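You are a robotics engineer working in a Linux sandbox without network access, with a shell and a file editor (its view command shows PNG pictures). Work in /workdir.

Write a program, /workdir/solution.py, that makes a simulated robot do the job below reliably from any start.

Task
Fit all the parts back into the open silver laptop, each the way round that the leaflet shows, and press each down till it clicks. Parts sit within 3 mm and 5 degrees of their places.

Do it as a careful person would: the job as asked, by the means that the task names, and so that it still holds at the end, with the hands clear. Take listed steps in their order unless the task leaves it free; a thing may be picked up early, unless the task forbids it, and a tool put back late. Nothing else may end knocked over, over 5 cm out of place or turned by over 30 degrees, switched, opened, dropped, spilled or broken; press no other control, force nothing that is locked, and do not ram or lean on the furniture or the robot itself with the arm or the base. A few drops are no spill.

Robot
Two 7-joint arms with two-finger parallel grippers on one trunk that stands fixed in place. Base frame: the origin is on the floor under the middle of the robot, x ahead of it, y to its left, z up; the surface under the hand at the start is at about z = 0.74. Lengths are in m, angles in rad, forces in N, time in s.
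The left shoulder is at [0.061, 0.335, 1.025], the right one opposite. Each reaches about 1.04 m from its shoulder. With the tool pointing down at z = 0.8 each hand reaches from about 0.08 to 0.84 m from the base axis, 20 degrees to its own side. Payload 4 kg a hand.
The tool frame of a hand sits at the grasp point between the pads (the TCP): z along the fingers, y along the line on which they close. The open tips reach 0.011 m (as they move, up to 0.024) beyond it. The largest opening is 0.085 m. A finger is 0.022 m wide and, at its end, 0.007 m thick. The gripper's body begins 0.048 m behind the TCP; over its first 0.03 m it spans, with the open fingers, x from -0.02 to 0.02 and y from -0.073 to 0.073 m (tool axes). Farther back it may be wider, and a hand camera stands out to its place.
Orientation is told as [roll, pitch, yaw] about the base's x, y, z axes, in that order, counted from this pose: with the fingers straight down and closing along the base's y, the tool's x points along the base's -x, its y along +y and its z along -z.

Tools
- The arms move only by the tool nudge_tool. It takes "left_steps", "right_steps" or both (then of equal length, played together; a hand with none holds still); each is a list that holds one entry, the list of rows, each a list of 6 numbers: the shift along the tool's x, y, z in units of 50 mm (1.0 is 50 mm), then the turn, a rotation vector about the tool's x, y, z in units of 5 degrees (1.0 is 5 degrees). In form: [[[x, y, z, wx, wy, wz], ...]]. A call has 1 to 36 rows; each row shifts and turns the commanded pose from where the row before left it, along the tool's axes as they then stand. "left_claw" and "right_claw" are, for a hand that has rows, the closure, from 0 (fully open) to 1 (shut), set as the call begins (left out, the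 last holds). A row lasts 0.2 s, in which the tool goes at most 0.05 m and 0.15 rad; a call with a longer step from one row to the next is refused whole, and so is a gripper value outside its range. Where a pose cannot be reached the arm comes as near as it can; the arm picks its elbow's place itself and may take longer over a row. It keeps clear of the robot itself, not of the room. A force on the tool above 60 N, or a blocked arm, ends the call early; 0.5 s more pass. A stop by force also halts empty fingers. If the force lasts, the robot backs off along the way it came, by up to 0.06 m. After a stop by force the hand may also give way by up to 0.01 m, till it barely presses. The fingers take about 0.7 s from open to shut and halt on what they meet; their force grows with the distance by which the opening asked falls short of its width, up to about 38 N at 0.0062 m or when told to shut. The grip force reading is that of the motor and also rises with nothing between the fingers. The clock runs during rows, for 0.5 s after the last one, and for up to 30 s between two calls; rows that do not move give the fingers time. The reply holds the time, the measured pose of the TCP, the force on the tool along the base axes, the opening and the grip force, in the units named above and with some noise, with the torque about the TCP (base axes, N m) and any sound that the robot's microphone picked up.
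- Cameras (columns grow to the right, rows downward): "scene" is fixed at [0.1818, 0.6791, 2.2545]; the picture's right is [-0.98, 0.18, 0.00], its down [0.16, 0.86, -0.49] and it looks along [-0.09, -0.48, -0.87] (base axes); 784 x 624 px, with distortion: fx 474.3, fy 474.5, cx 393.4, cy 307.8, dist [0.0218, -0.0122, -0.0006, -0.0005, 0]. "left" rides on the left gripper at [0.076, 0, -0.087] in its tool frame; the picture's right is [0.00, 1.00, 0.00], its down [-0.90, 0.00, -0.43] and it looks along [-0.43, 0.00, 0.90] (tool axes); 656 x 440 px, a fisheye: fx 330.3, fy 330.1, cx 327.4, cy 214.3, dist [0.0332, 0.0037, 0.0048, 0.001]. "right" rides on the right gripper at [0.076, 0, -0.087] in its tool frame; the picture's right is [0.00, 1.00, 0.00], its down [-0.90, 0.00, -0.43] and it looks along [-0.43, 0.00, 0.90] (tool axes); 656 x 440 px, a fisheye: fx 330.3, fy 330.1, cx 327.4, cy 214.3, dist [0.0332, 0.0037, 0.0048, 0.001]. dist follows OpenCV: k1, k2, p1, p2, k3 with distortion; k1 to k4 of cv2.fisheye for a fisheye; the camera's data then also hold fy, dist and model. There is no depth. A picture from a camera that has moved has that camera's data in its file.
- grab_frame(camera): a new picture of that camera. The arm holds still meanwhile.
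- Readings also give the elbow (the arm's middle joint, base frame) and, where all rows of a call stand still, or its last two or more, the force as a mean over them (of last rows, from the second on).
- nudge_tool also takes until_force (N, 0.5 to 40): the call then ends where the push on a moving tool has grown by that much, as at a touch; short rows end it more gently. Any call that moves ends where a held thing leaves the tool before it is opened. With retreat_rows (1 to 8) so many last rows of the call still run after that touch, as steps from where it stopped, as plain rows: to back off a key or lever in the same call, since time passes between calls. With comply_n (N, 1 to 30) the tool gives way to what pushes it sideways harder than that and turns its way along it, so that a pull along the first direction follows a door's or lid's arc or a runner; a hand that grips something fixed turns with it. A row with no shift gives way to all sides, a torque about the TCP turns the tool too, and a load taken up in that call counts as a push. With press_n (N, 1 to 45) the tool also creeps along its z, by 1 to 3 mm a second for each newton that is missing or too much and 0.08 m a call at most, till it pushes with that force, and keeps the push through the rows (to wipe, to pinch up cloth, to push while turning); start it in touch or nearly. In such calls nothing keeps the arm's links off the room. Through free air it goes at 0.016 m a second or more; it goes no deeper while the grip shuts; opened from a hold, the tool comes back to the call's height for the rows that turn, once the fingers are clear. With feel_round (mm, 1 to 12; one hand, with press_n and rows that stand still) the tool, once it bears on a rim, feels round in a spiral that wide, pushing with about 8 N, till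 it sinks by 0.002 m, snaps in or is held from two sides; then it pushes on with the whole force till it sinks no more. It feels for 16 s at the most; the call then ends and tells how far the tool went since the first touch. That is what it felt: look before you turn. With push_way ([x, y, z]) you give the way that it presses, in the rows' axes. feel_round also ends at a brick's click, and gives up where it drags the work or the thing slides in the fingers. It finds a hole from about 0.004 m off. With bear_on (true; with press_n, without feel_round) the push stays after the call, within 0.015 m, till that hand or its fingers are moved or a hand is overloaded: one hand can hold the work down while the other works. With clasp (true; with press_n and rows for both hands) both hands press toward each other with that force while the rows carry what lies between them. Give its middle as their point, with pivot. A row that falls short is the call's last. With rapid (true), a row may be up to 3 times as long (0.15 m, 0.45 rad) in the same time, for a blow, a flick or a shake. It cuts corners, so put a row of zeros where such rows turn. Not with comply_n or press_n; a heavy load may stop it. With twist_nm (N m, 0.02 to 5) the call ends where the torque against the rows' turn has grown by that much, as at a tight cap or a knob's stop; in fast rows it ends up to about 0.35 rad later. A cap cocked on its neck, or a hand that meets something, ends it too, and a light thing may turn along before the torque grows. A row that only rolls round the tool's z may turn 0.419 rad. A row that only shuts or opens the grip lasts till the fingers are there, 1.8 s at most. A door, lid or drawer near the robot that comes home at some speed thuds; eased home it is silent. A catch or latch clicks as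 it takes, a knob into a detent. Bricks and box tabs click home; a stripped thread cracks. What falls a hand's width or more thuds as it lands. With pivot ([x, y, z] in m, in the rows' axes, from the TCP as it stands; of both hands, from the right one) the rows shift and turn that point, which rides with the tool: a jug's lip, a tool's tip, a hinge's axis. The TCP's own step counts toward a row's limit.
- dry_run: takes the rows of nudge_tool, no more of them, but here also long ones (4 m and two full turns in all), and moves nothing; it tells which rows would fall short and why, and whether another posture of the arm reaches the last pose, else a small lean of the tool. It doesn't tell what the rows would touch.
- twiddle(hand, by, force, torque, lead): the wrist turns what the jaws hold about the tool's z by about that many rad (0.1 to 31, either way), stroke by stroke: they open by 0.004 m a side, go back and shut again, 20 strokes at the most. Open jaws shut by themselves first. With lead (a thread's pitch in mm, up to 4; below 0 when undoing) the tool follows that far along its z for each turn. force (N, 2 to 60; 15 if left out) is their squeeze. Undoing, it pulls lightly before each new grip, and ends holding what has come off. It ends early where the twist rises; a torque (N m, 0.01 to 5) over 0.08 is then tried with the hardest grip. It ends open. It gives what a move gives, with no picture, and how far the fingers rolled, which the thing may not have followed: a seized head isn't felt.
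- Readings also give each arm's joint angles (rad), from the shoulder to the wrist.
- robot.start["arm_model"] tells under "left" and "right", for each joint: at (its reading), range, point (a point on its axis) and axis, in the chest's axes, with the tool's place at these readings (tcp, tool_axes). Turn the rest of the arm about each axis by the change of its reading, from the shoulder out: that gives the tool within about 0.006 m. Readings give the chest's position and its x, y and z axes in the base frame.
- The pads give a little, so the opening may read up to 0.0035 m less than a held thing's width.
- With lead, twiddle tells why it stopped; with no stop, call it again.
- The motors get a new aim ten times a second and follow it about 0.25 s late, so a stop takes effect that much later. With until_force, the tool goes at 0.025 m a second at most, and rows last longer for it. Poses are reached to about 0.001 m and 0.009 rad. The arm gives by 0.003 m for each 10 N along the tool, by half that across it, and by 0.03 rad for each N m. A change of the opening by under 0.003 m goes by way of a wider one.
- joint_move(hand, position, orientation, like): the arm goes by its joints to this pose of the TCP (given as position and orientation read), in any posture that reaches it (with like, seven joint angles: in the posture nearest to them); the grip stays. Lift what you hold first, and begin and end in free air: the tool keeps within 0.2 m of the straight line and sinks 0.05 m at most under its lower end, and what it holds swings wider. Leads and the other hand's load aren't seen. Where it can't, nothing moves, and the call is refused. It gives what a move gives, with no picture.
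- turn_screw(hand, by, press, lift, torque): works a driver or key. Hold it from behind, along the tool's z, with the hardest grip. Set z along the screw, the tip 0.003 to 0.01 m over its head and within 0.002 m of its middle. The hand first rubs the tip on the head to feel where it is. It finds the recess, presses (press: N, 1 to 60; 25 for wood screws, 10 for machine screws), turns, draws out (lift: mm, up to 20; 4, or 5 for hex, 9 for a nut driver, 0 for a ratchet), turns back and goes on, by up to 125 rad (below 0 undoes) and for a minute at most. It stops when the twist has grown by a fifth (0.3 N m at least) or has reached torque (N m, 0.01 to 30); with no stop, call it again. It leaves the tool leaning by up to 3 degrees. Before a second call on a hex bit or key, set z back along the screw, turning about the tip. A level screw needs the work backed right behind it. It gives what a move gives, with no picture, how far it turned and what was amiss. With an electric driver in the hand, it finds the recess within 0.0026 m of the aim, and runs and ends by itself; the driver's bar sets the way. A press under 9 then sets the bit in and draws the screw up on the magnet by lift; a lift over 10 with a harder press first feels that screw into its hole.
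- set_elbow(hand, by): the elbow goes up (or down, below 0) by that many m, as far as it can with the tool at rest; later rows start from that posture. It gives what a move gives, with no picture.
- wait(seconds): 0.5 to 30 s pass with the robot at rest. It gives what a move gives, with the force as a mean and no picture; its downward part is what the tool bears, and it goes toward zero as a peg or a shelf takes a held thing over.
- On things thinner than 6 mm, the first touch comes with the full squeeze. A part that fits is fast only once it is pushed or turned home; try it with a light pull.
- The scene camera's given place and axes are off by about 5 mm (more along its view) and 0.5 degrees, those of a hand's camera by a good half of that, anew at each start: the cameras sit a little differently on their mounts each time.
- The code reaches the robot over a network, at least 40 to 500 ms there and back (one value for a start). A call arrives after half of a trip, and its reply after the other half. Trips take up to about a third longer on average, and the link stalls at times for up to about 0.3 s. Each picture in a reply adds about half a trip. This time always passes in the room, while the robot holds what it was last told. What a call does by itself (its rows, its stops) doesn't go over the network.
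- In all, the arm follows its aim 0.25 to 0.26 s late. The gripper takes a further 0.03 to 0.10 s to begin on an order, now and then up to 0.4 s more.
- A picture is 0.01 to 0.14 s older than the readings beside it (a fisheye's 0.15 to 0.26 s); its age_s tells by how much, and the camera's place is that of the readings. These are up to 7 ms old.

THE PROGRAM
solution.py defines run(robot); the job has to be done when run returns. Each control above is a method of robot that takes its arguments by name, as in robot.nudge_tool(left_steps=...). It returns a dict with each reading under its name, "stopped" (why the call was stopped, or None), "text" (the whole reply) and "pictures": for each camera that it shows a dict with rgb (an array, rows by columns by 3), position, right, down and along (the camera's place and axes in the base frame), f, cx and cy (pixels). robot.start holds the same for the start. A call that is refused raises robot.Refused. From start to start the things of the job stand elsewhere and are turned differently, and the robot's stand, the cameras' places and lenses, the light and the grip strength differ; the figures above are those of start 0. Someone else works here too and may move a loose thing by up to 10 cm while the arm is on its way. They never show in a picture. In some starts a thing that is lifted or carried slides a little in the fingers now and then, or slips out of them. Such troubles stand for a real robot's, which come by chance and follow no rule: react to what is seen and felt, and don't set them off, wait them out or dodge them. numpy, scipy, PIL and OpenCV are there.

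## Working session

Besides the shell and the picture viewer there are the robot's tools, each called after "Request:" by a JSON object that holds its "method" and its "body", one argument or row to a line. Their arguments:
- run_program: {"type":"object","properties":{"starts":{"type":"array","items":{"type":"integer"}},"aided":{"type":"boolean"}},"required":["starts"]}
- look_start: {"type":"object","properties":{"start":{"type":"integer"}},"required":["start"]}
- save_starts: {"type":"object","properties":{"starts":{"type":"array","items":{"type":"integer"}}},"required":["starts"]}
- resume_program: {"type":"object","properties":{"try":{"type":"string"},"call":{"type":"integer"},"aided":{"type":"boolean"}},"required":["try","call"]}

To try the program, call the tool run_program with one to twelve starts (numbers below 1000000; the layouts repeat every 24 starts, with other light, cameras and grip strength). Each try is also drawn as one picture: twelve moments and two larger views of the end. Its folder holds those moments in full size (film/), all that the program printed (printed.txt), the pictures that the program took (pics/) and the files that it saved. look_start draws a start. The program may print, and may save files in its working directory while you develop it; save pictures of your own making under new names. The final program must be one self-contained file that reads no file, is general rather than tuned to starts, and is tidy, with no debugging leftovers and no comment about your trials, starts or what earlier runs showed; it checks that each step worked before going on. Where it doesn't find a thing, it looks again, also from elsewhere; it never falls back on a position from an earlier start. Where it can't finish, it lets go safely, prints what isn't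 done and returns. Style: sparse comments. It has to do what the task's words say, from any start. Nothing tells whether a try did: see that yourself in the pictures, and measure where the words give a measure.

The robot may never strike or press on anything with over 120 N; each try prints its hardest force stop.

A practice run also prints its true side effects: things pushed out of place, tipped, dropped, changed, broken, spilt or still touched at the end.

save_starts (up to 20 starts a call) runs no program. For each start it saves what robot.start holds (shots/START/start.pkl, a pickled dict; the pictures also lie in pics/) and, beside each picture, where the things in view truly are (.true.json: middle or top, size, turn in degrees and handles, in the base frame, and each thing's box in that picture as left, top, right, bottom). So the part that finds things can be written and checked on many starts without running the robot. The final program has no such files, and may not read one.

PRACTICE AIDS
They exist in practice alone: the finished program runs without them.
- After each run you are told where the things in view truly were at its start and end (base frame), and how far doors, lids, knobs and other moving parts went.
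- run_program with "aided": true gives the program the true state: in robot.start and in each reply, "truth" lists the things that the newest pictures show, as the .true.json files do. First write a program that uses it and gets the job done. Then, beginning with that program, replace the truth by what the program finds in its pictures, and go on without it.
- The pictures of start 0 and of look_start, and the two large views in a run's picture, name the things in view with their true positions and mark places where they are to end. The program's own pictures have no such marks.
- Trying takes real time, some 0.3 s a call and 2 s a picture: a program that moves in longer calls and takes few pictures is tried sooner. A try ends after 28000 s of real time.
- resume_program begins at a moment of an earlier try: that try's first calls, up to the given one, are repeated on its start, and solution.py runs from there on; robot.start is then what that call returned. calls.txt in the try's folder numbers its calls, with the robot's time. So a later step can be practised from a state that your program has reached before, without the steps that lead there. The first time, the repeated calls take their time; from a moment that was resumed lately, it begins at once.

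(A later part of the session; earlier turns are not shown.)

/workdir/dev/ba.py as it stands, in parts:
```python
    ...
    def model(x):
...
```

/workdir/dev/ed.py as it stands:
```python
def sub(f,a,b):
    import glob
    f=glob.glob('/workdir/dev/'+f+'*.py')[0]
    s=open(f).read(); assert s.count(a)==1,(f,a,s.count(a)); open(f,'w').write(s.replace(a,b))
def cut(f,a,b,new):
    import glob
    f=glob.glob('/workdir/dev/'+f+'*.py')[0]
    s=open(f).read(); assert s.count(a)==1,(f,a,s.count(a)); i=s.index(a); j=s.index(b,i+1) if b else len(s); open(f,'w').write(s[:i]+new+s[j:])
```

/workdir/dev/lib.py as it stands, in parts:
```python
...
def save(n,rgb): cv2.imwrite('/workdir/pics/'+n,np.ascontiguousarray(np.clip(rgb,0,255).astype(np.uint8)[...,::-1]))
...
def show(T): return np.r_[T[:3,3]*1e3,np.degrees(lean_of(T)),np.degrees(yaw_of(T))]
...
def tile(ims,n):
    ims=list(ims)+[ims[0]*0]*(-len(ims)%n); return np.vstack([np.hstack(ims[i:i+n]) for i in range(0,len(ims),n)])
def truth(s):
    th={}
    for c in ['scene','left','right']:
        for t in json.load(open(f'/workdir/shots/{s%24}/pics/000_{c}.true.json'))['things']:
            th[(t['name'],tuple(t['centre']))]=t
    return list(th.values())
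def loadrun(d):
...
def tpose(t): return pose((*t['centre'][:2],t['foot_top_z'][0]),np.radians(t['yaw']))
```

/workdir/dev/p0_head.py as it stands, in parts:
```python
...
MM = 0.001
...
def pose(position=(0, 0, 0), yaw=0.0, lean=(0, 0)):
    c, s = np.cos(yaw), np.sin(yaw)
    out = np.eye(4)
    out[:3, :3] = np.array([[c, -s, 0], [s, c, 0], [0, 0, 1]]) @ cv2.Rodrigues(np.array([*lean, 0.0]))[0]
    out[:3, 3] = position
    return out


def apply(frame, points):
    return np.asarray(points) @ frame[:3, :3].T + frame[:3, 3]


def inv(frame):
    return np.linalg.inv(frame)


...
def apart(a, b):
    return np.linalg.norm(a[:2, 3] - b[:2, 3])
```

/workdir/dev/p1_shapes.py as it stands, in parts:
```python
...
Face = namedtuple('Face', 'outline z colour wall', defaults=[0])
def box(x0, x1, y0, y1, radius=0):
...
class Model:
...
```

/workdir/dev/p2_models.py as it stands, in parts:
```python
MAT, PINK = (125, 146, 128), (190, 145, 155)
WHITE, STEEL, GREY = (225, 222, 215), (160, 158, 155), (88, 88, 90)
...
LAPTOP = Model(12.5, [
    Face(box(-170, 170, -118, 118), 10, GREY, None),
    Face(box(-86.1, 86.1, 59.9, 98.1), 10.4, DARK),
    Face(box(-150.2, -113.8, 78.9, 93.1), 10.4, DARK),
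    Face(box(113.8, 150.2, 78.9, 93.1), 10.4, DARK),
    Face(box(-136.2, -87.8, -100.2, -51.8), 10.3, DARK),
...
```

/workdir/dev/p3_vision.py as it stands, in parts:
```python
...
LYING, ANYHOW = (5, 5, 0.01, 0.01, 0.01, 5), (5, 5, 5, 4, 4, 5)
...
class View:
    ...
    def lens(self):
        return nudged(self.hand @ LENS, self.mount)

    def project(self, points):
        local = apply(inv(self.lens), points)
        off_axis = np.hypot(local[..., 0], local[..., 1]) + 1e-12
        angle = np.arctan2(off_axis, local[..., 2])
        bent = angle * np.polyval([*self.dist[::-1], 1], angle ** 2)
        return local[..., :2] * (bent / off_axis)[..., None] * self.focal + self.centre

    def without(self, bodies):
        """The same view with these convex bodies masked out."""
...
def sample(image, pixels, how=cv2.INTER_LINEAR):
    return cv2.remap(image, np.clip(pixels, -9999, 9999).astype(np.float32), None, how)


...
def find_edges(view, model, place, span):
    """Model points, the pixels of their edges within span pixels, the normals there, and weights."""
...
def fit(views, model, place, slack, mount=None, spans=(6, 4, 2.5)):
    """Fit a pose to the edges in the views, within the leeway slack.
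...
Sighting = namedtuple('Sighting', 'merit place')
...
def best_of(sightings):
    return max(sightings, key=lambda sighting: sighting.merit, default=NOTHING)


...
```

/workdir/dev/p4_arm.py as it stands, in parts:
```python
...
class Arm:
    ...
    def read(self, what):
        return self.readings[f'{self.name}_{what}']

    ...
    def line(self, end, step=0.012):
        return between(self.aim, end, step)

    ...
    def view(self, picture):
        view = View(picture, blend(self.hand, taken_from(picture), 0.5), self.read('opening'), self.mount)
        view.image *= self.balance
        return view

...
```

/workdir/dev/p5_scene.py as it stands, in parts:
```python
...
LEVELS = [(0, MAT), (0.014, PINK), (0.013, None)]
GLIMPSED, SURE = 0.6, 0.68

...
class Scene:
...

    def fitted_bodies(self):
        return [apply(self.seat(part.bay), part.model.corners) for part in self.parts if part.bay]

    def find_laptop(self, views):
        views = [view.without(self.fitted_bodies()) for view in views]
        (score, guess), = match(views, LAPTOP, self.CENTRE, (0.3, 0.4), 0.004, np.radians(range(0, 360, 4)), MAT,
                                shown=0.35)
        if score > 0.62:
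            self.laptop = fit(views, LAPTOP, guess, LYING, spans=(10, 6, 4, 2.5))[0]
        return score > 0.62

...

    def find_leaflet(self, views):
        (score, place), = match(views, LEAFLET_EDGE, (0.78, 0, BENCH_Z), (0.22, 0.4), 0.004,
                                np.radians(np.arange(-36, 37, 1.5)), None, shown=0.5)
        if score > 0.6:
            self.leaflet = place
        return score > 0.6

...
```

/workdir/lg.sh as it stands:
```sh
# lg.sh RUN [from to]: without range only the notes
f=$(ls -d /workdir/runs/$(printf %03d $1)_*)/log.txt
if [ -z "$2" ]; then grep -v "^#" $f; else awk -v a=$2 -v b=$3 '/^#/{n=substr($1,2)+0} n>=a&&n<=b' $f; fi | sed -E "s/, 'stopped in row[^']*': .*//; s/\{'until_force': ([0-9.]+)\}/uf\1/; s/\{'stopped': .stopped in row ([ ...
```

```bash
cd /workdir && cat dev/lib.py dev/plansim.py; ls runs/008_start2 | head -80; sh lg.sh 8 | sed -n 1,130p | cut -c1-200
```

```text
import glob,os,pickle,json
exec(''.join(open(f).read() for f in sorted(glob.glob('/workdir/dev/p[0-9]_*.py'))))
np.set_printoptions(precision=2,suppress=True,linewidth=160)
def save(n,rgb): cv2.imwrite('/workdir/pics/'+n,np.ascontiguousarray(np.clip(rgb,0,255).astype(np.uint8)[...,::-1]))
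def campose(pic):
    T=np.eye(4); T[:3,:3]=Rotation.from_matrix(np.array([pic['right'],pic['down'],pic['along']]).T).as_matrix(); T[:3,3]=pic['position']; return T@inv(LENS)
def oldview(s,mount):
    p,R=s['pose']; A=np.eye(4); A[:3,:3]=R; A[:3,3]=p; H=(A@TOOL+campose(s['pic']))/2
    H[:3,:3]=Rotation.from_matrix(H[:3,:3]).as_matrix()
    return View(s['pic'],H,s['opening'],mount)
def show(T): return np.r_[T[:3,3]*1e3,np.degrees(lean_of(T)),np.degrees(yaw_of(T))]
def overlay(view,model,place,size=320,hidden=(),pad=1.25,lines=True):
    r=max(model.high-model.low)/2*pad; xs=np.linspace(-r,r,size)
    G=np.stack([*np.meshgrid(xs,-xs),np.full((size,size),model.height)],-1)
    im=np.ascontiguousarray((255*(np.clip(sample(view.image,view.project(apply(place,G)),cv2.INTER_CUBIC),0,255)/255)**0.8).astype(np.uint8))
    if not lines: return im
    C=apply(inv(place),view.lens[:3,3])
    P,px,n,w=find_edges(view,model,place,2.5)
    e=np.abs(((view.project(apply(place,P))-px)*n).sum(1))
    Q=C+(P-C)*((model.height-C[2])/(P[:,2]-C[2]))[:,None]
    for q,ee,ww in zip(Q,e,w):
        cv2.circle(im,(int(round((q[0]+r)/2/r*(size-1)*16)),int(round((r-q[1])/2/r*(size-1)*16))),16,(0,255,255) if ww>0 and ee<1.2 else (255,0,0),-1,cv2.LINE_AA,4)
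    return im
def tile(ims,n):
    ims=list(ims)+[ims[0]*0]*(-len(ims)%n); return np.vstack([np.hstack(ims[i:i+n]) for i in range(0,len(ims),n)])
def truth(s):
    th={}
    for c in ['scene','left','right']:
        for t in json.load(open(f'/workdir/shots/{s%24}/pics/000_{c}.true.json'))['things']:
            th[(t['name'],tuple(t['centre']))]=t
    return list(th.values())
def loadrun(d):
    d=glob.glob(f'/workdir/runs/{d:03d}_*')[0] if isinstance(d,int) else d
    L=[]
    with open(d+'/views.pkl','rb') as f:
        while True:
            try: L.append(pickle.load(f))
            except EOFError: break
    last={e['arm']:e for e in L}; V={}
    for e in L:
        pic=dict(**e.get('pic',dict(f=330.3,fy=330.1,cx=327.4,cy=214.3,dist=[0.0332,0.0037,0.0048,0.001])),rgb=cv2.imread(f'{d}/v{e["n"]:03d}.jpg')[...,::-1])
        v=View(pic,e['hand'],e['opening'],last[e['arm']]['mount']); v.image*=last[e['arm']]['balance']; v.n=e['n']; v.arm=e['arm']; v.truth=e['truth']; V[e['n']]=v
    return V
NAMES=['blower fan','copper heat pipe','laptop ram board','yellow clock cell','wifi module','charging board','blue port board','slim disk','laptop speaker','flat battery']
def startviews(s):
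    st=pickle.load(open(f'/workdir/shots/{s}/start.pkl','rb')); V=[]
    for c in('left','right'):
        p=st['pictures'][c]; v=View(p,campose(p),st[c+'_opening'],np.zeros(6))
        _,im,ok=top_view([v],(0.55,0,BENCH_Z),(0.3,0.48),0.005); px=im[ok>0]
        g=px[:,1]/(px[:,0]+px[:,2]+1); 
        v.raw=np.median(px[g>np.median(g)],0)
        v.image*=(np.array(MAT)/v.raw).astype(np.float32); V.append(v)
    return V
def tpose(t): return pose((*t['centre'][:2],t['foot_top_z'][0]),np.radians(t['yaw']))
exec(open('/workdir/dev/lib.py').read())
import time,sys
class FR:
    def __init__(s,n): s.start=pickle.load(open(f'/workdir/shots/{n}/start.pkl','rb'))
def sim(s,rng=None,verbose=True,movelap=False):
    r=FR(s); arms=[Arm(r,n,r.start) for n in('left','right')]; sc=Scene(); V=startviews(s); th=truth(s)
    sc.laptop=tpose([t for t in th if t['name']=='silver laptop'][0]); assert sc.find_leaflet(V); sc.leaflet=fit(V,SHEET,sc.leaflet,LYING)[0]
    for k,n in zip(LEAFLET_ORDER,NAMES):
        for p,t in zip([p for p in sc.parts if p.kind is k],[t for t in th if t['name']==n]): p.place=tpose(t)
    sc.map_mat(V); ok=top_view(V,sc.CENTRE,sc.REACH,sc.CELL_SIZE)[2]; c=sc.cells; l=apply(inv(sc.leaflet),c)
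    sc.bare|=(cv2.erode(ok,np.ones((3,3)))==0)&(c[...,0]>.25)&(c[...,0]<1)&(abs(c[...,1])<.42)&~((l[...,0]>0)&(abs(l[...,1])<.21))
    pl=Planner(sc,arms); out=[]; tmax=0
    def go(a,end,load=(),w=.06):
        path=pl.route(a,end,np.vstack([hand_balls(w),*(np.r_[q,0] for q in load)])); d=len(path)-len(a.swing(a.aim,end))
        for p,q in zip([a.aim,*path],path): assert np.linalg.norm((p-q)[:3,3])<.05 and angle_between(p,q)<.15
        a.aim=end; return '+%d'%d if d else ''
    park=lambda a:pose((0.38,0.44*a.side,0.98),a.side*1.5)
    for a in arms: a.aim=park(a)
    for p in sc.parts:
        if rng is not None and p.place[2,3]<.745:
            room=sc.room(p)
            for _ in range(50):
                an=rng.uniform(0,6.28); q=shifted(p.place,*(rng.uniform(.05,.1)*np.array([np.cos(an),np.sin(an)])))@pose(yaw=rng.uniform(-.5,.5))
                if room(footprint(p.model,q))>.015: p.place=q; break
        L=[]
        try:
          for it in range(6):
            t0=time.time(); m=pl.next_move(p); tmax=max(tmax,time.time()-t0); a=m.hold.arm
            for o in arms:
                if o is not a: go(o,park(o))
            c1,h=pl.reach(m.hold,p.model,p.place); x=go(a,hovering(h,p.place),w=wide(m.hold.grip)); roll=lambda h:round(abs(np.degrees(np.arcsin(h[2,1]))))
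            d=f'{m.action[0]}{a.name[0].upper()}{np.degrees(lean_of(m.hold.frame)[1]):.0f}'+(f'g{p.kind.grips.index(m.hold.grip)}' if m.hold.grip.cost else '')+(f'r{roll(h)}' if roll(h) else '')+x
            if m.action=='rake':
                way=apply(m.place,(FINGER,0,-.024))-apply(h,(FINGER,0,-.024)); n=np.linalg.norm(way); p.place=shifted(p.place,*(way*(n-.01)/n)[:2]); a.aim=shifted(m.place,z=.05); L.append(d+'(%.2f)'%n); continue
            c2,h2=pl.reach(m.hold,p.model,m.place); d+=(f'R{roll(h2)}' if roll(h2) else '')+go(a,hovering(h2,m.place),apply(inv(m.hold.frame),p.model.corners),m.hold.grip.width*MM).replace('+','*'); L.append(d)
            p.place=m.place
            if m.action=='insert':
                p.bay=m.bay; go(a,hovering(pl.press_pose(p,a,m.place,p.kind.spots[0]),m.place)); break
          else: L.append('LOOP!!')
        except Mishap as e: L.append('FAIL!! '+str(e)+str(show(p.place).round()[[0,1,5]]))
        if L not in(['iL0'],['iR0']) and (verbose or '!!' in L[-1]): out.append(p.kind.name[:4]+' '+' '.join(L))
    if out: print(s,'%.1fs'%tmax,', '.join(out),flush=True)
if __name__=='__main__':
    if len(sys.argv)<2:
        for s in range(24): sim(s)
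    else:
        for k in range(int(sys.argv[1])):
            for s in range(24): sim(s,np.random.default_rng(s+100*k),False)
bare.png
calls.txt
film
film.png
log.txt
pics
printed.txt
solution.py
state101.pkl
state114.pkl
state124.pkl
state135.pkl
state164.pkl
state35.pkl
state50.pkl
state63.pkl
state75.pkl
state89.pkl
v002.jpg
v004.jpg
v008.jpg
v010.jpg
v013.jpg
v015.jpg
v017.jpg
v020.jpg
v022.jpg
v024.jpg
v026.jpg
v031.jpg
v039.jpg
v046.jpg
v053.jpg
v058.jpg
v065.jpg
v070.jpg
v077.jpg
v083.jpg
v091.jpg
v098.jpg
v104.jpg
v111.jpg
v116.jpg
v121.jpg
v126.jpg
v132.jpg
v138.jpg
v144.jpg
v146.jpg
v148.jpg
v152.jpg
v155.jpg
v161.jpg
v167.jpg
v169.jpg
v171.jpg
v173.jpg
v175.jpg
v177.jpg
v179.jpg
v181.jpg
v183.jpg
v185.jpg
v187.jpg
v189.jpg
v191.jpg
v193.jpg
v195.jpg
v197.jpg
v199.jpg
v201.jpg
v203.jpg
v205.jpg
v207.jpg
v209.jpg
v211.jpg
v213.jpg
v215.jpg
v217.jpg
v219.jpg
  find_laptop True [504.9,-141.9,740.0,-0.8]
  find_laptop True [507.2,-138.5,740.0,-0.5]
  calibrate right [2.3,-0.1,-2.8,-3.1,-2.6,-1.7] [0.98 0.95 0.89] [506.4,-138.9,740.0,-0.8]
  find_laptop True [508.0,-137.2,740.0,-1.1]
  calibrate left [-1.6,0.4,1.9,-4.5,7.0,3.9] [0.97 0.89 0.93] [506.5,-138.4,74-0.0,-1.1]
  recognise fan r=0.42 0.95 [449.3,116.3,74-0.0,38.9] [([0.449,0.117,0.745],39.0,0,0.74)]
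  recognise heat pipe r=0.42 0.98 [688.7,132.9,74-0.0,-65.5] [([0.689,0.134,0.744],-65.0,0,0.74)]
  recognise ram board r=0.42 0.79 [490.3,-346.8,754.0,-109.6] [([0.49,-0.346,0.756],-109.0,0,0.754)]
  recognise clock cell r=0.42 0.98 [566.7,-401.4,74-0.0,60.0] [([0.561,-0.403,0.757],-109.0,0,0.754)]
  recognise wifi module r=0.42 0.83 [582.3,-354.6,740.0,-107.2] [([0.577,-0.358,0.756],-109.0,0,0.754)]
  recognise charging board r=0.42 0.88 [544.4,-451.1,754.0,-108.9] [([0.545,-0.451,0.76],-109.0,0,0.754)]
  recognise port board r=0.42 0.84 [465.4,-423.1,754.0,-109.4] [([0.466,-0.423,0.758],-109.0,0,0.754)]
  recognise disk r=0.42 0.96 [684.9,-329.6,740.0,123.0] [([0.685,-0.329,0.744],123.0,0,0.74)]
  recognise speaker r=0.42 0.86 [430.8,29.8,74-0.0,8.5] [([0.431,0.03,0.745],-171.0,0,0.74),([0.513,0.245,0.745],-107.0,0,0.74)]
  recognise speaker r=0.42 0.84 [513.9,245.0,74-0.0,72.6] [([0.431,0.03,0.745],-171.0,0,0.74),([0.513,0.245,0.745],-107.0,0,0.74)]
  recognise battery r=0.42 0.92 [888.9,121.4,74-0.0,103.7] [([0.89,0.124,0.745],104.0,0,0.74)]
  prepare leaflet [796.9,-218.8,74-0.0,-2.2]
  next_move == fan insert left cost 0.1 w=56 frame [23.7,180.0] to [393.1,-212.3,750.7,-1.1]
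  recognise fan r=0.02 0.91 [449.6,117.2,741.0,-0.2,-0.5,39.0] [([0.449,0.117,0.745],39.0,0,0.74)]
  grasp w=0.0561 [0.8,-0.0,24.0,180.0]
  check_hold 0.86 0.86 [1.5,0.1,24.8,-180.0]
  track_laptop 0.90 [506.7,-138.8,74-0.0,-1.1]
  lower clicks 1 [0.2,-0.5,0.6,0.1,0.0,0.2]
  install fan done at call 35 t=98.4
  next_move == heat pipe insert left cost 0.8 w=8 frame [0.0,34.0,26.9,180.0] to [417.2,-189.1,754.6,-1.1]
  recognise heat pipe r=0.02 0.98 [689.4,134.2,74-0.0,-65.5] [([0.689,0.134,0.744],-65.0,0,0.74)]
  grasp w=0.008 [0.5,34.0,27.4,180.0]
  check_hold 0.94 0.94 [0.5,34.1,26.8,-179.9]
  track_laptop 0.92 [506.5,-139.0,74-0.0,-1.1]
  lower clicks 2 [-0.3,0.1,0.7,-0.0,0.1,-0.1]
  install heat pipe done at call 50 t=123.9
  next_move == ram board insert right cost 1.0 w=30 frame [21.6,0.0] to [469.0,-112.3,756.8,-1.1]
  recognise ram board r=0.02 0.91 [490.5,-347.0,754.0,-109.6] [([0.49,-0.346,0.756],-109.0,0,0.754)]
  grasp w=0.0299 [0.3,0.0,22.1,0.0]
  check_hold 0.86 0.86 [-0.5,-0.5,22.0,0.6]
  track_laptop 1.00 [506.8,-138.8,74-0.0,-1.0]
  lower clicks 0 [0.1,-0.0,2.2,-0.1,-0.0,-0.1]
  press True
  install ram board done at call 63 t=152.8
  next_move == clock cell insert right cost 0.7 w=20.4 frame [25.2,180.0] to [597.7,-204.4,752.8,-1.0]
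  recognise clock cell r=0.02 0.96 [561.6,-403.6,754.0,0.0] [([0.561,-0.403,0.757],-109.0,0,0.754)]
  grasp w=0.0207 [-0.5,0.0,25.7,180.0]
  check_hold 0.64 0.65 [-0.1,0.5,25.6,180.0]
  track_laptop 0.99 [506.4,-138.9,74-0.0,-0.9]
  lower clicks 1 [-0.3,-0.3,1.9,-0.3,0.0,-0.2]
  press True
  install clock cell done at call 75 t=177.4
  next_move == wifi module insert right cost 0.5 w=27 frame [21.3,-90.0] to [551.5,-201.6,754.6,-0.9]
  recognise wifi module r=0.02 0.77 [577.3,-358.1,754.0,-108.5] [([0.577,-0.358,0.756],-109.0,0,0.754)]
  grasp w=0.0266 [0.0,0.4,21.5,-90.0]
  check_hold 0.66 0.65 [-0.4,0.2,21.3,-90.0]
  track_laptop 0.95 [506.8,-138.8,740.0,-0.9]
  lower clicks 2 [0.5,0.3,4.7,0.2,-0.1,-0.1]
  press True
  install wifi module done at call 89 t=204.2
  next_move == charging board insert right cost 1.1 w=13.2 frame [4.2,0.0,29.4,0.0] to [656.1,-121.1,753.6,-0.9]
  recognise charging board r=0.02 0.95 [545.1,-451.4,753.2,-0.3,0.6,-109.6] [([0.545,-0.45,0.76],-109.0,0,0.754)]
  grasp w=0.0133 [4.1,0.0,29.1,0.0]
  check_hold 0.78 0.81 [4.4,-0.5,29.0,0.1]
  track_laptop 0.99 [506.6,-138.2,74-0.0,-0.9]
  lower clicks 4 [0.3,-0.1,-0.6,-0.2,0.0,-0.1]
  install charging board done at call 101 t=225.5
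  next_move == port board insert right cost 2.4 w=36 frame [6.5,0.0,26.0,180.0] to [652.7,-196.5,753.6,-0.9]
  recognise port board r=0.02 0.70 [465.3,-422.7,754.0,-109.4] [([0.466,-0.423,0.758],-109.0,0,0.754)]
  grasp w=0.0357 [6.0,0.0,25.7,180.0]
  check_hold 0.62 0.62 [6.5,0.5,25.6,-179.9]
  track_laptop 0.98 [506.5,-138.8,74-0.0,-1.0]
  lower clicks 5 [0.1,0.1,0.2,0.2,0.0,0.3]
  install port board done at call 114 t=253.2
  next_move == disk insert right cost 0.9 w=54 frame [22.7,180.0] to [586.6,-132.2,751.5,-1.0]
  recognise disk r=0.02 0.94 [685.6,-328.7,740.0,123.0] [([0.685,-0.329,0.744],123.0,0,0.74)]
  grasp w=0.0541 [-0.4,0.0,23.2,180.0]
  check_hold 0.89 0.89 [-0.5,0.5,23.8,179.9]
  track_laptop 0.99 [506.5,-138.0,74-0.0,-1.5]
  lower clicks 6 [0.4,-0.0,0.9,0.1,-0.2,0.1]
  install disk done at call 124 t=275.9
  next_move == speaker insert right cost 0.4 w=22 frame [26.6,180.0] to [376.7,-48.6,750.6,-1.5]
  recognise speaker r=0.02 0.93 [431.3,29.6,74-0.0,8.8] [([0.431,0.03,0.745],-171.0,0,0.74),([0.513,0.245,0.745],-107.0,0,0.74)]
  grasp w=0.0219 [-0.2,0.0,26.7,180.0]
  check_hold 0.90 0.90 [0.4,0.4,26.7,-180.0]
  track_laptop 0.92 [505.5,-140.1,74-0.0,-1.4]
  lower clicks 7 [-0.2,-0.5,0.4,-0.4]
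  install speaker done at call 135 t=295.8
  next_move == speaker insert left cost 0.5 w=22 frame [26.6,0.0] to [639.6,-57.3,750.6,178.6]
  recognise speaker r=0.02 0.93 [513.5,245.7,740.0,72.9] [([0.376,-0.051,0.756],178.0,0,0.751),([0.513,0.245,0.745],-107.0,0,0.74)]
  grasp w=0.0219 [0.5,0.0,26.6,0.0]
  check_hold 0.87 0.88 [0.7,-0.1,26.7,0.1]
  track_laptop 0.58 [505.5,-140.1,74-0.0,-1.4]
  find_laptop False False
  find_laptop False False
  find_laptop False False
  !! advance the laptop is no longer seen
  !! set_down stopped in row 14 (left hand): the held thing left the tool; the commanded pose is now the measured one
  recognise speaker r=0.16 0.94 [538.6,52.9,740.0,120.9] [([0.376,-0.051,0.756],178.0,0,0.751),([0.539,0.052,0.745],-59.0,0,0.74)]
  next_move == speaker insert right cost 0.6 w=22 frame [26.6,180.0] to [639.6,-57.3,750.6,-1.4]
  recognise speaker r=0.02 0.95 [538.8,53.0,741.5,-0.4,-1.2,120.8] [([0.376,-0.051,0.756],178.0,0,0.751),([0.539,0.052,0.745],-59.0,0,0.74)]
  grasp w=0.022 [-0.8,0.0,26.3,180.0]
  check_hold 0.89 0.89 [-0.7,0.5,26.8,-179.9]
  track_laptop 1.00 [506.3,-138.9,74-0.0,-0.8]
  lower clicks 8 [0.3,0.0,1.3,0.2,0.2,0.0]
  install speaker done at call 164 t=352.4
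  next_move == battery rake left cost 7.0 w=70.0 frame [-0.0,-40.7,22.9,0.0,40.0,90.0] to [766.0,91.4,761.0,-0.0,8.0,-166.3]
  recognise battery r=0.02 0.52 [903.6,133.6,753.3,0.1,0.6,91.3] [([0.89,0.124,0.745],104.0,0,0.74)]
  recognise battery r=0.13 0.39 [918.5,119.4,752.7,-0.4,-0.6,-74.4] [([0.89,0.124,0.745],104.0,0,0.74)]
  recognise battery r=0.16 0.95 [890.2,124.2,74-0.0,103.4] [([0.89,0.124,0.745],104.0,0,0.74)]
  next_move == battery rake left cost 7.0 w=70.0 frame [-0.0,-40.7,22.9,0.0,40.0,90.0] to [767.2,94.8,761.0,-0.0,8.0,-166.6]
  recognise battery r=0.02 0.48 [915.5,124.0,754.3,-0.3,-0.1,-76.5] [([0.89,0.124,0.745],104.0,0,0.74)]
  recognise battery r=0.13 0.46 [915.0,119.3,740.0,-76.4] [([0.89,0.124,0.745],104.0,0,0.74)]
  recognise battery r=0.16 0.95 [890.2,124.3,74-0.0,103.5] [([0.89,0.124,0.745],104.0,0,0.74)]
  next_move == battery rake left cost 7.0 w=70.0 frame [-0.0,-40.7,22.9,0.0,40.0,90.0] to [767.2,94.8,761.0,-0.0,8.0,-166.5]
  recognise battery r=0.02 0.49 [915.9,125.0,754.5,-0.7,-0.1,-76.4] [([0.89,0.124,0.745],104.0,0,0.74)]
  recognise battery r=0.13 0.41 [914.5,119.8,740.0,-79.9] [([0.89,0.124,0.745],104.0,0,0.74)]
  recognise battery r=0.16 0.95 [890.6,124.5,74-0.0,103.4] [([0.89,0.124,0.745],104.0,0,0.74)]
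  next_move == battery rake left cost 7.0 w=70.0 frame [-0.0,-40.7,22.9,0.0,40.0,90.0] to [767.6,95.2,761.0,-0.0,8.0,-166.6]
  recognise battery r=0.02 0.49 [916.2,124.9,754.2,-0.4,-0.1,-76.6] [([0.89,0.124,0.745],104.0,0,0.74)]
  recognise battery r=0.13 0.47 [915.1,119.7,74-0.0,-80.4] [([0.89,0.124,0.745],104.0,0,0.74)]
  recognise battery r=0.16 0.95 [890.7,124.6,740.0,-0.4,-0.5,103.5] [([0.89,0.124,0.745],104.0,0,0.74)]
  next_move == battery rake left cost 7.0 w=70.0 frame [-0.0,-40.7,22.9,0.0,40.0,90.0] to [767.6,94.7,760.1,-0.5,8.4,-166.5]
  recognise battery r=0.02 0.46 [914.4,118.7,74-0.0,-80.2] [([0.89,0.124,0.745],104.0,0,0.74)]
  recognise battery r=0.13 0.46 [914.4,118.7,74-0.0,-80.2] [([0.89,0.124,0.745],104.0,0,0.74)]
  !! advance it was not seen clearly
  recognise battery r=0.16 0.95 [890.7,124.9,740.3,-0.4,-0.5,103.6] [([0.89,0.124,0.745],104.0,0,0.74)]
  next_move == battery rake left cost 7.0 w=70.0 frame [-0.0,-40.7,22.9,0.0,40.0,90.0] to [767.6,95.1,760.5,-0.5,8.4,-166.5]
  recognise battery r=0.02 0.48 [916.8,116.7,753.5,-0.2,1.2,-77.4] [([0.89,0.124,0.745],104.0,0,0.74)]
  recognise battery r=0.13 0.43 [914.3,118.6,74-0.0,-80.4] [([0.89,0.124,0.745],104.0,0,0.74)]
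  recognise battery r=0.16 0.95 [890.2,124.4,74-0.0,103.4] [([0.89,0.124,0.745],104.0,0,0.74)]
  next_move == battery rake left cost 7.0 w=70.0 frame [-0.0,-40.7,22.9,0.0,40.0,90.0] to [767.2,95.0,761.0,-0.0,8.0,-166.6]
  recognise battery r=0.02 0.45 [914.2,118.7,740.0,-80.0] [([0.89,0.124,0.745],104.0,0,0.74)]
  recognise battery r=0.13 0.45 [914.2,118.7,740.0,-80.0] [([0.89,0.124,0.745],104.0,0,0.74)]
  recognise battery r=0.16 0.95 [890.3,124.9,74-0.0,103.5] [([0.89,0.124,0.745],104.0,0,0.74)]
```

```bash
cd /workdir && python3 -c "
import cv2,numpy as np
a=[cv2.imread(f'runs/008_start2/v{n}.jpg') for n in (167,169,144,146)]
cv2.imwrite('pics/a.png',np.vstack([np.hstack(a[:2]),np.hstack(a[2:])]))"
```

```text
(no output)
```

View /workdir/pics/a.png

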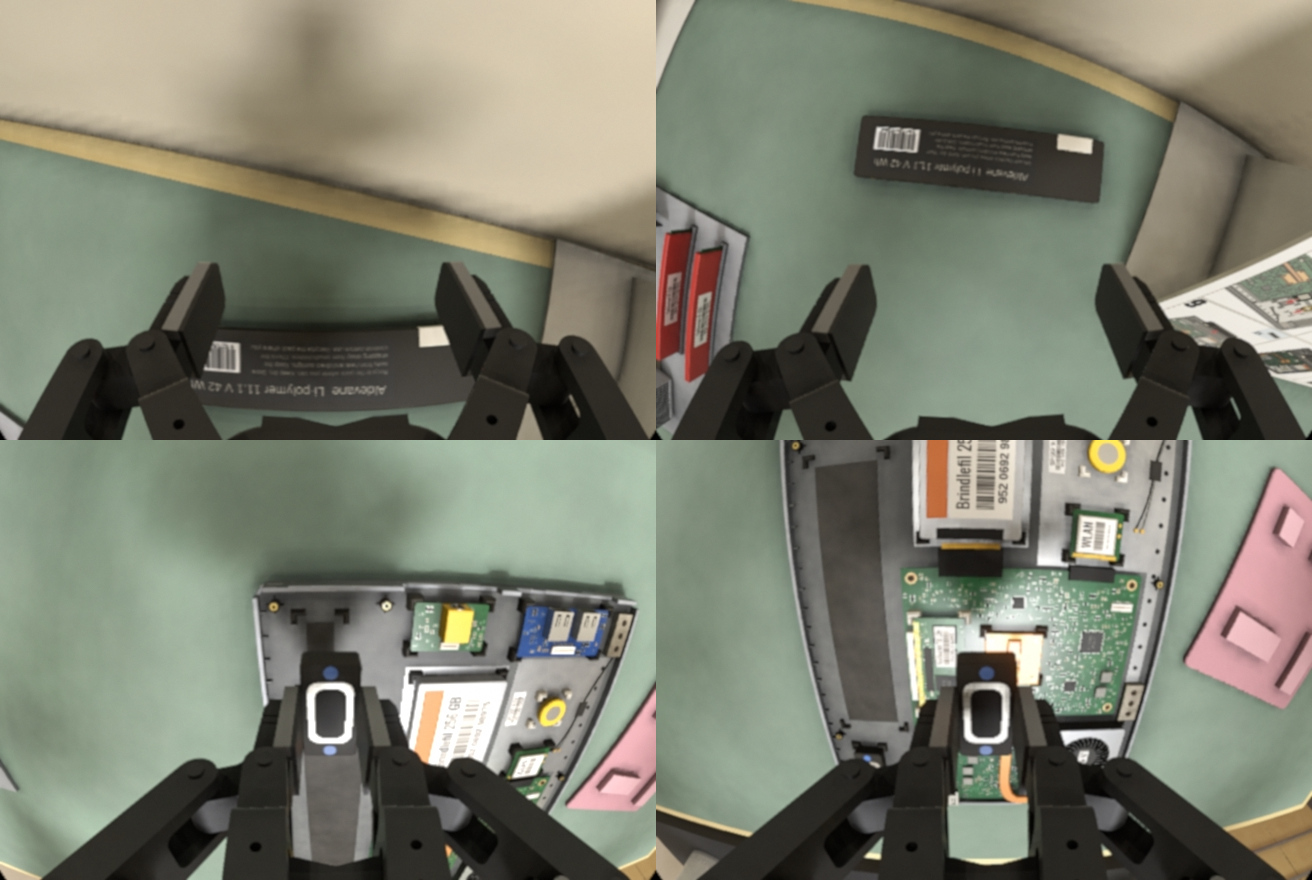

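```bash
cd /workdir && cat > dev/t1.py <<'E'
exec(open('/workdir/dev/lib.py').read())
V=loadrun(8)
L=pose((.5064,-.1388,.74),np.radians(-.9))
def rect(v,L,cx,cy,z,r,size=440):
    xs=np.linspace(-r,r,size)*MM
    G=np.stack([*np.meshgrid(xs+cx*MM,-xs+cy*MM),np.full((size,size),z*MM)],-1)
    im=np.ascontiguousarray((255*(np.clip(sample(v.image,v.project(apply(L,G)),cv2.INTER_CUBIC),0,255)/255)**0.7).astype(np.uint8))
    for k in range(-200,201,10):
        c=int((k-cx+r)/2/r*(size-1)); rr=int((cy+r-k)/2/r*(size-1))
        cv2.line(im,(c,0),(c,8),(255,0,0)); cv2.putText(im,str(k),(c-10,20),0,.33,(255,0,0)); cv2.line(im,(0,rr),(8,rr),(255,0,0)); cv2.putText(im,str(k),(10,rr+3),0,.33,(255,0,0))
    cv2.putText(im,str(v.n)+str((apply(inv(L),v.lens[:3,3])*1e3).round()),(60,430),0,.45,(255,255,0))
    return im
if __name__=='__main__':
  for n,v in V.items():
    if n<165: print(n,v.arm,(apply(inv(L),v.lens[:3,3])*1e3).round(),end='; ')
  save('a.png',tile([rect(V[n],L,132,86,15,45) for n in (144,161,98,13,15,17)],3))
E
python3 dev/t1.py
```

```text
2 left [ 37. 395. 386.]; 4 left [-204.  411.  386.]; 8 right [  42. -115.  390.]; 10 right [-198. -139.  390.]; 13 right [-44.  17. 209.]; 15 right [ 32.  31. 210.]; 17 right [ 21. -45. 210.]; 20 left [-45.  -2. 204.]; 22 left [ 17. -41. 205.]; 24 left [ 36.  29. 205.]; 26 left [ -4. 304. 162.]; 31 left [-36. -72. 161.]; 39 left [243. 223. 166.]; 46 left [-12. -16. 166.]; 53 right [  14. -135.  163.]; 58 right [-114.   28.  165.]; 65 right [ 104. -196.  167.]; 70 right [169. -67. 167.]; 77 right [ 152. -238.  164.]; 83 right [ 49.  15. 164.]; 91 right [  69. -243.  172.]; 98 right [ 76.  23. 170.]; 104 right [ -65. -364.  170.]; 111 right [231. -58. 168.]; 116 right [ 141. -123.  165.]; 121 right [157.   6. 166.]; 126 right [ -2.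 177. 170.]; 132 right [-54.  84. 169.]; 138 left [-18. 312. 165.]; 144 left [207.  84. 165.]; 146 left [ 59.   3. 197.]; 148 left [ 88.   4. 299.]; 152 left [  3. 209. 239.]; 155 right [ -9. 258. 168.]; 161 right [209.  81. 166.]; 
```

View /workdir/pics/a.png

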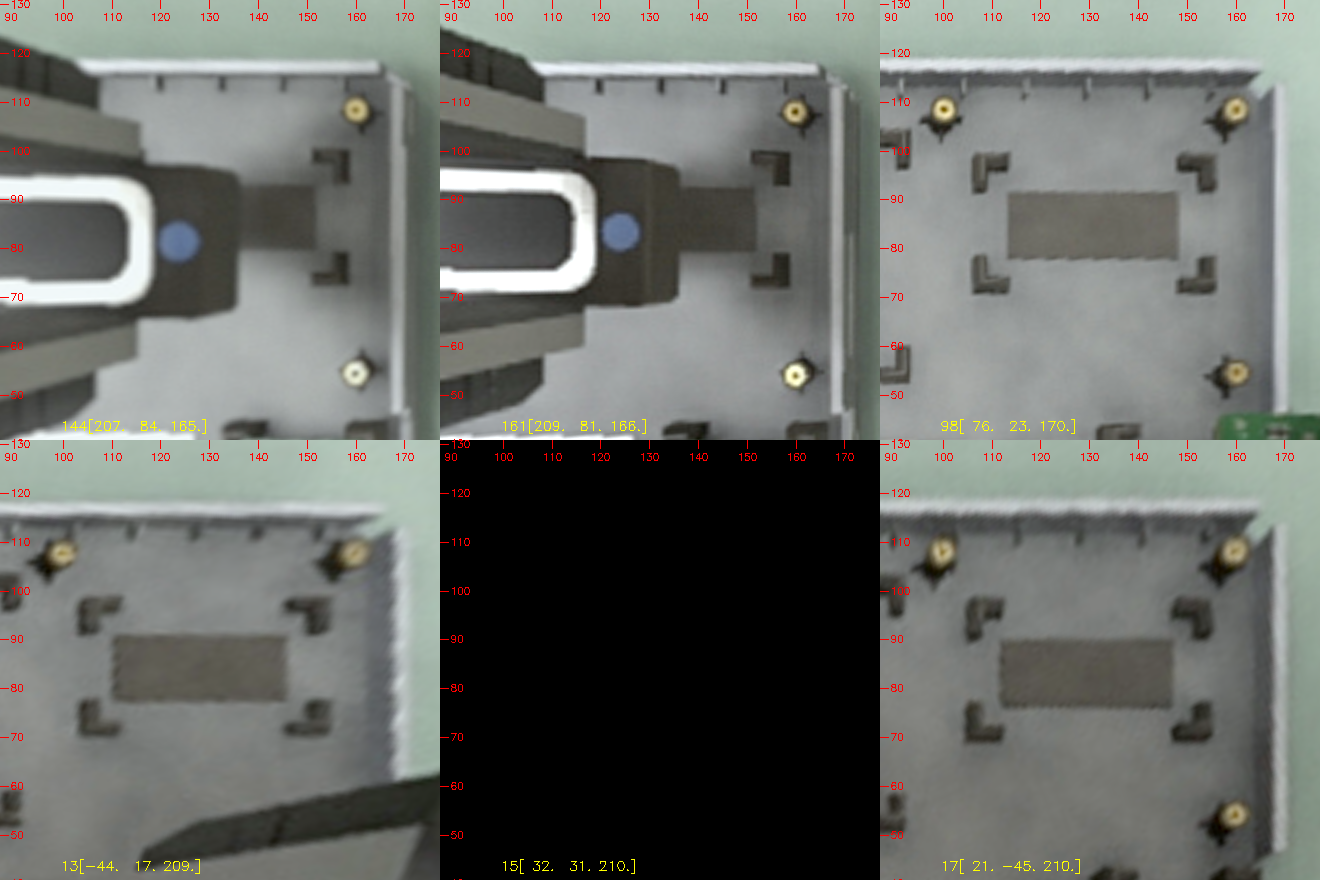

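```bash
cd /workdir && cat > dev/t2.py <<'E'
exec(open('/workdir/dev/lib.py').read())
import re
data=[]
for run in (5,6,7,8):
    try: V=loadrun(run)
    except Exception as e: print(run,e); continue
    d=glob.glob(f'runs/{run:03d}_*')[0]; s=int(d.split('start')[1].split('_')[0])
    L0=tpose([t for t in truth(s) if t['name']=='silver laptop'][0])
    for n,v in V.items():
        c=apply(inv(L0),v.lens[:3,3])
        if c[2]<.25 and abs(c[0])<.24 and abs(c[1])<.2 and n<165:
            L,sup=fit([v],LAPTOP,L0,LYING,spans=(10,6,4,2.5))
            if sup>.7: data.append((v,L))
    print(run,len(data))
def edge(axis,sign,pos,z,lo,hi,col=(1,1,1)):
    class M: pass
    m=M(); t=np.arange(lo,hi+.1,7.) if hi-lo>10 else np.array([(lo+hi)/2]); m.middle=np.zeros((len(t),3)); m.middle[:,axis]=pos; m.middle[:,1-axis]=t; m.middle[:,2]=z; m.middle*=MM
    h=np.zeros(3); h[1-axis]=min(3.5,(hi-lo)/2)*MM*sign*(1 if axis==0 else -1); m.half=np.tile(h,(len(t),1)); m.wall=np.zeros(len(t)); m.contrast=np.tile(-np.array(col)/np.linalg.norm(col),(len(t),1))
    R=[]
    for v,L in data:
        P,px,n,w=find_edges(v,m,L,3)
        if not len(P): continue
        f=lambda d:((v.project(apply(L,P+d))-px)*n).sum(1)
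        e=np.eye(3)*MM; r=f(0*e[0]); R.append(np.c_[r,f(e[axis])-r,f(e[2])-r,w,P[:,1-axis]/MM])
    R=np.vstack(R); x=np.zeros(2)
    for _ in range(10):
        w=R[:,3]/np.sqrt(1+((R[:,0]+R[:,1:3]@x)/.4)**2); x=np.linalg.lstsq(R[:,1:3]*w[:,None],-R[:,0]*w,rcond=None)[0]
    ok=(abs(R[:,0]+R[:,1:3]@x)<.8)&(R[:,3]>0)
    print('xy'[axis],sign,np.round(x+(pos,z),2),len(R),' '.join(f'{a:.0f}:{ok[abs(R[:,4]-a)<.1].mean()*9.9:.0f}' for a in t))
edge(0,1,167,15.5,-110,110);edge(0,-1,-167,15.5,-110,110);edge(1,1,116,15.5,-160,160);edge(1,-1,-116,15.5,-160,160)
for s in (1,-1):
  edge(0,s,s*157,13,94,99);edge(0,-s,s*107,13,94,99);edge(1,1,100,13,*sorted((s*151,s*156)));edge(1,-1,72,13,*sorted((s*151,s*156)));edge(1,-1,97.5,13,*sorted((s*150,s*153)))
E
python3 dev/t2.py 2>&1 | tail -30
```

```text
5 [Errno 2] No such file or directory: '/workdir/runs/005_start7/views.pkl'
6 20
7 [Errno 2] No such file or directory: '/workdir/runs/007_start8/views.pkl'
8 37
x 1 [167.51  15.42] 342 -110:10 -103:9 -96:9 -89:2 -82:3 -75:2 -68:2 -61:1 -54:2 -47:2 -40:3 -33:4 -26:1 -19:10 -12:10 -5:10 2:2 9:6 16:7 23:5 30:2 37:2 44:7 51:10 58:10 65:10 72:10 79:10 86:10 93:10 100:10 107:10
x -1 [-168.27   14.95] 370 -110:4 -103:4 -96:4 -89:5 -82:4 -75:4 -68:4 -61:3 -54:3 -47:6 -40:7 -33:9 -26:10 -19:8 -12:9 -5:9 2:10 9:10 16:10 23:1 30:3 37:10 44:10 51:10 58:10 65:10 72:10 79:10 86:9 93:9 100:10 107:10
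y 1 [115.57  15.65] 751 -160:10 -153:10 -146:10 -139:10 -132:10 -125:10 -118:10 -111:10 -104:10 -97:10 -90:10 -83:10 -76:10 -69:10 -62:10 -55:10 -48:10 -41:10 -34:10 -27:10 -20:10 -13:10 -6:10 1:10 8:10 15:10 22:10 29:9 36:10 43:10 50:10 57:10 64:10 71:10 78:10 85:10 92:10 99:10 106:10 113:10 120:10 127:10 134:10 141:10 148:10 155:10
y -1 [-115.57   15.59] 737 -160:10 -153:9 -146:10 -139:10 -132:9 -125:9 -118:9 -111:9 -104:9 -97:10 -90:9 -83:9 -76:10 -69:9 -62:9 -55:9 -48:9 -41:9 -34:9 -27:9 -20:9 -13:9 -6:9 1:9 8:10 15:10 22:10 29:10 36:10 43:10 50:10 57:10 64:10 71:10 78:10 85:10 92:10 99:10 106:10 113:10 120:10 127:10 134:10 141:10 148:10 155:10
x 1 [157.24  12.26] 7 96:8
x -1 [106.28  11.23] 9 96:8
y 1 [99.52 13.5 ] 7 154:10
y -1 [71.63 10.17] 7 154:7
y -1 [97.39 10.11] 7 152:7
x -1 [-156.34   13.61] 12 96:8
x 1 [-106.5   10.5] 23 96:6
y 1 [99.99 13.14] 12 -154:9
y -1 [71.65 10.25] 11 -154:6
y -1 [97.05 10.6 ] 12 -152:6
```

```bash
cd /workdir && cat > dev/e1.py <<'E'
from ed import *
sub('p2','''    Face(box(-170, 170, -118, 118), 10, GREY, None),
''','''    Face(box(-170, 170, -118, 118), 15.5, STEEL, None),
    Face(box(-167.5, 167.5, -115.55, 115.55), 15.5, GREY),
    Face(box(160, 170, -92, 48), 10, GREY, None),
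    Face(box(-170, -160, -118, -35), 10, GREY, None),
''')
cut('p5','    def find_laptop(self, views):','    def find_leaflet','''    def fit_laptop(self, views, guess, spans):
        place, support = fit([view.without(self.fitted_bodies()) for view in views], LAPTOP, guess, LYING, spans=spans)
        return Sighting(support, place)

    def find_laptop(self, views):
        fitted = [Face(face.outline + part.bay[:2], face.z, face.colour, None)
                  for part in self.parts if part.bay for face in part.model.faces]
        guesses = match(views, Model(14, LAPTOP.faces + fitted, piece=50), self.CENTRE, (0.3, 0.4), 0.004,
                        np.radians(range(0, 360, 4)), MAT, count=2, shown=0.25)
        found = best_of(self.fit_laptop(views, guess, (14, 9, 6, 4, 2.5)) for score, guess in guesses if score > 0.4)
        if found.merit > LAPTOP_SEEN:
            self.laptop = found.place
        return found.merit > LAPTOP_SEEN

    def laptop_close_up(self, view):
        """The laptop's pose as a close view tells it, which is truest near the hand; None if it has moved."""
        found = best_of(self.fit_laptop([view], self.laptop, spans) for spans in ((6, 4, 2.5), (14, 9, 6, 4, 2.5)))
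        return found.place if found.merit > LAPTOP_SEEN else None

''')
sub('p5','GLIMPSED, SURE = 0.6, 0.68','GLIMPSED, SURE, LAPTOP_SEEN = 0.6, 0.68, 0.7')
E
cd dev && python3 e1.py && cd .. && cat > dev/t3.py <<'E'
exec(open('/workdir/dev/lib.py').read())
import time
V=loadrun(8); st=sorted((pickle.load(open(f,'rb')) for f in glob.glob('runs/008*/state*.pkl')),key=lambda s:s['n'])
L=pose((.5064,-.1388,.74),np.radians(-.9)); rng=np.random.default_rng(0)
_m=match
def match(*a,**k):
    r=_m(*a,**k); print(' m',np.round([x[0] for x in r],2),end=''); return r
for n in (13,15,31,46,58,70,83,98,111,121,132,144,146,148,161,152,138):
    sc=Scene(); s=[x for x in st if x['n']<n]
    if s:
        for p,q in zip(sc.parts,s[-1]['parts']): p.place,p.last_seen,p.bay=q
    v=V[n]; sc.laptop=L
    a=sc.fit_laptop([v],L,(6,4,2.5)); print(n,'%.2f'%a.merit,show(a.place)[[0,1,5]],end=' ')
    for d in (3,6,12,25,50):
        an=rng.uniform(0,6.3); b=best_of(sc.fit_laptop([v],L@pose((d*MM*np.cos(an),d*MM*np.sin(an),0)),sp) for sp in ((6, 4, 2.5), (14, 9, 6, 4, 2.5))); print('%.2f%s'%(b.merit,'' if apart(b.place,a.place)<.001 else '!'),end=' ')
    sc.laptop=None; t=time.time(); r=sc.find_laptop([v]); print('',r and show(sc.laptop)[[0,1,5]],'%.1fs'%(time.time()-t))
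E
python3 dev/t3.py
```

```text
13 0.99 [ 506.46 -138.98   -0.89] 0.99 0.99 0.62! 0.51! 0.22!  m [0.7  0.49] [ 506.46 -138.98   -0.89] 0.7s
15 0.95 [ 506.62 -138.8    -0.86] 0.95 0.95 0.40! 0.50! 0.21!  m [0.57 0.5 ] [ 506.63 -138.8    -0.86] 0.7s
31 0.82 [ 506.68 -138.79   -1.06] 0.82 0.82 0.25! 0.49! 0.17!  m [0.69 0.56] [ 506.68 -138.78   -1.06] 0.7s
46 0.91 [ 506.53 -138.98   -1.11] 0.91 0.91 0.65! 0.17! 0.22!  m [0.45 0.42]Traceback (most recent call last):
  File "/workdir/dev/t3.py", line 16, in <module>
    sc.laptop=None; t=time.time(); r=sc.find_laptop([v]); print('',r and show(sc.laptop)[[0,1,5]],'%.1fs'%(time.time()-t))
                                     ~~~~~~~~~~~~~~^^^^^
  File "<string>", line 728, in find_laptop
  File "<string>", line 467, in best_of
  File "<string>", line 728, in <genexpr>
  File "<string>", line 720, in fit_laptop
  File "<string>", line 717, in fitted_bodies
  File "<string>", line 708, in seat
ValueError: matmul: Input operand 0 does not have enough dimensions (has 0, gufunc core with signature (n?,k),(k,m?)->(n?,m?) requires 1)
```

```bash
cd /workdir && cat > dev/e1.py <<'E'
from ed import *
cut('p5','    def fitted_bodies(self):','    def find_laptop','''    def fit_laptop(self, views, guess, spans):
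        bodies = [apply(guess, part.model.corners + np.multiply(part.bay, MM)) for part in self.parts if part.bay]
        place, support = fit([view.without(bodies) for view in views], LAPTOP, guess, LYING, spans=spans)
        return Sighting(support, place)

''')
E
cd dev && python3 e1.py && cd .. && python3 dev/t3.py
```

```text
13 0.99 [ 506.46 -138.98   -0.89] 0.99 0.99 0.62! 0.51! 0.22!  m [0.7  0.49] [ 506.46 -138.98   -0.89] 0.8s
15 0.95 [ 506.62 -138.8    -0.86] 0.95 0.95 0.40! 0.50! 0.21!  m [0.57 0.5 ] [ 506.63 -138.8    -0.86] 0.7s
31 0.82 [ 506.68 -138.79   -1.06] 0.82 0.82 0.25! 0.49! 0.17!  m [0.69 0.56] [ 506.68 -138.78   -1.06] 0.7s
46 0.91 [ 506.53 -138.98   -1.11] 0.91 0.91 0.62! 0.17! 0.20!  m [0.45 0.42] [ 506.53 -138.98   -1.11] 0.8s
58 0.85 [ 506.82 -138.83   -0.97] 0.85 0.85 0.28! 0.24! 0.24!  m [0.58 0.49] [ 506.8  -138.83   -0.98] 0.7s
70 0.98 [ 506.39 -138.97   -0.83] 0.98 0.98 0.65! 0.23! 0.20!  m [0.64 0.55] [ 506.39 -138.97   -0.83] 0.7s
83 0.96 [ 506.79 -138.79   -0.9 ] 0.96 0.96 0.35! 0.32! 0.27!  m [0.47 0.43] [ 506.79 -138.79   -0.9 ] 0.7s
98 0.97 [ 506.55 -138.26   -0.87] 0.97 0.96 0.32! 0.17! 0.18!  m [0.64 0.48] [ 506.55 -138.26   -0.87] 0.7s
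111 0.95 [ 506.42 -138.87   -0.95] 0.96 0.95 0.56! 0.29! 0.27!  m [0.57 0.52] [ 506.42 -138.88   -0.95] 0.8s
121 0.81 [ 506.56 -137.96   -1.46] 0.81 0.80 0.23! 0.21! 0.17!  m [0.41 0.39] [ 506.58 -137.99   -1.45] 0.7s
132 0.88 [ 505.54 -140.14   -1.38] 0.87 0.88 0.31! 0.21! 0.20!  m [0.62 0.46] [ 505.52 -140.16   -1.39] 0.8s
144 0.88 [ 506.08 -137.99   -1.  ] 0.89 0.85 0.34! 0.18! 0.17!  m [0.52 0.49] [ 506.05 -137.96   -1.01] 0.8s
146 0.94 [ 506.33 -138.63   -1.07] 0.94 0.96 0.69! 0.20! 0.20!  m [0.56 0.41] [ 506.33 -138.64   -1.07] 0.9s
148 0.91 [ 506.33 -138.36   -1.07] 0.91 0.93 0.65! 0.25! 0.18!  m [0.53 0.38] [ 506.41 -138.36   -1.07] 0.7s
161 0.91 [ 506.3  -138.9    -0.81] 0.91 0.90 0.64! 0.43! 0.75!  m [0.49 0.41] [ 506.34 -138.93   -0.79] 0.8s
152 0.00 [ 506.4 -138.8   -0.9] 0.00! 0.00! 0.00! 0.00! 0.00!  m [0.39 0.38] False 0.7s
138 0.00 [ 506.4 -138.8   -0.9] 0.00! 0.00! 0.00! 0.00! 0.00!  m [0.44 0.44] False 0.8s
```

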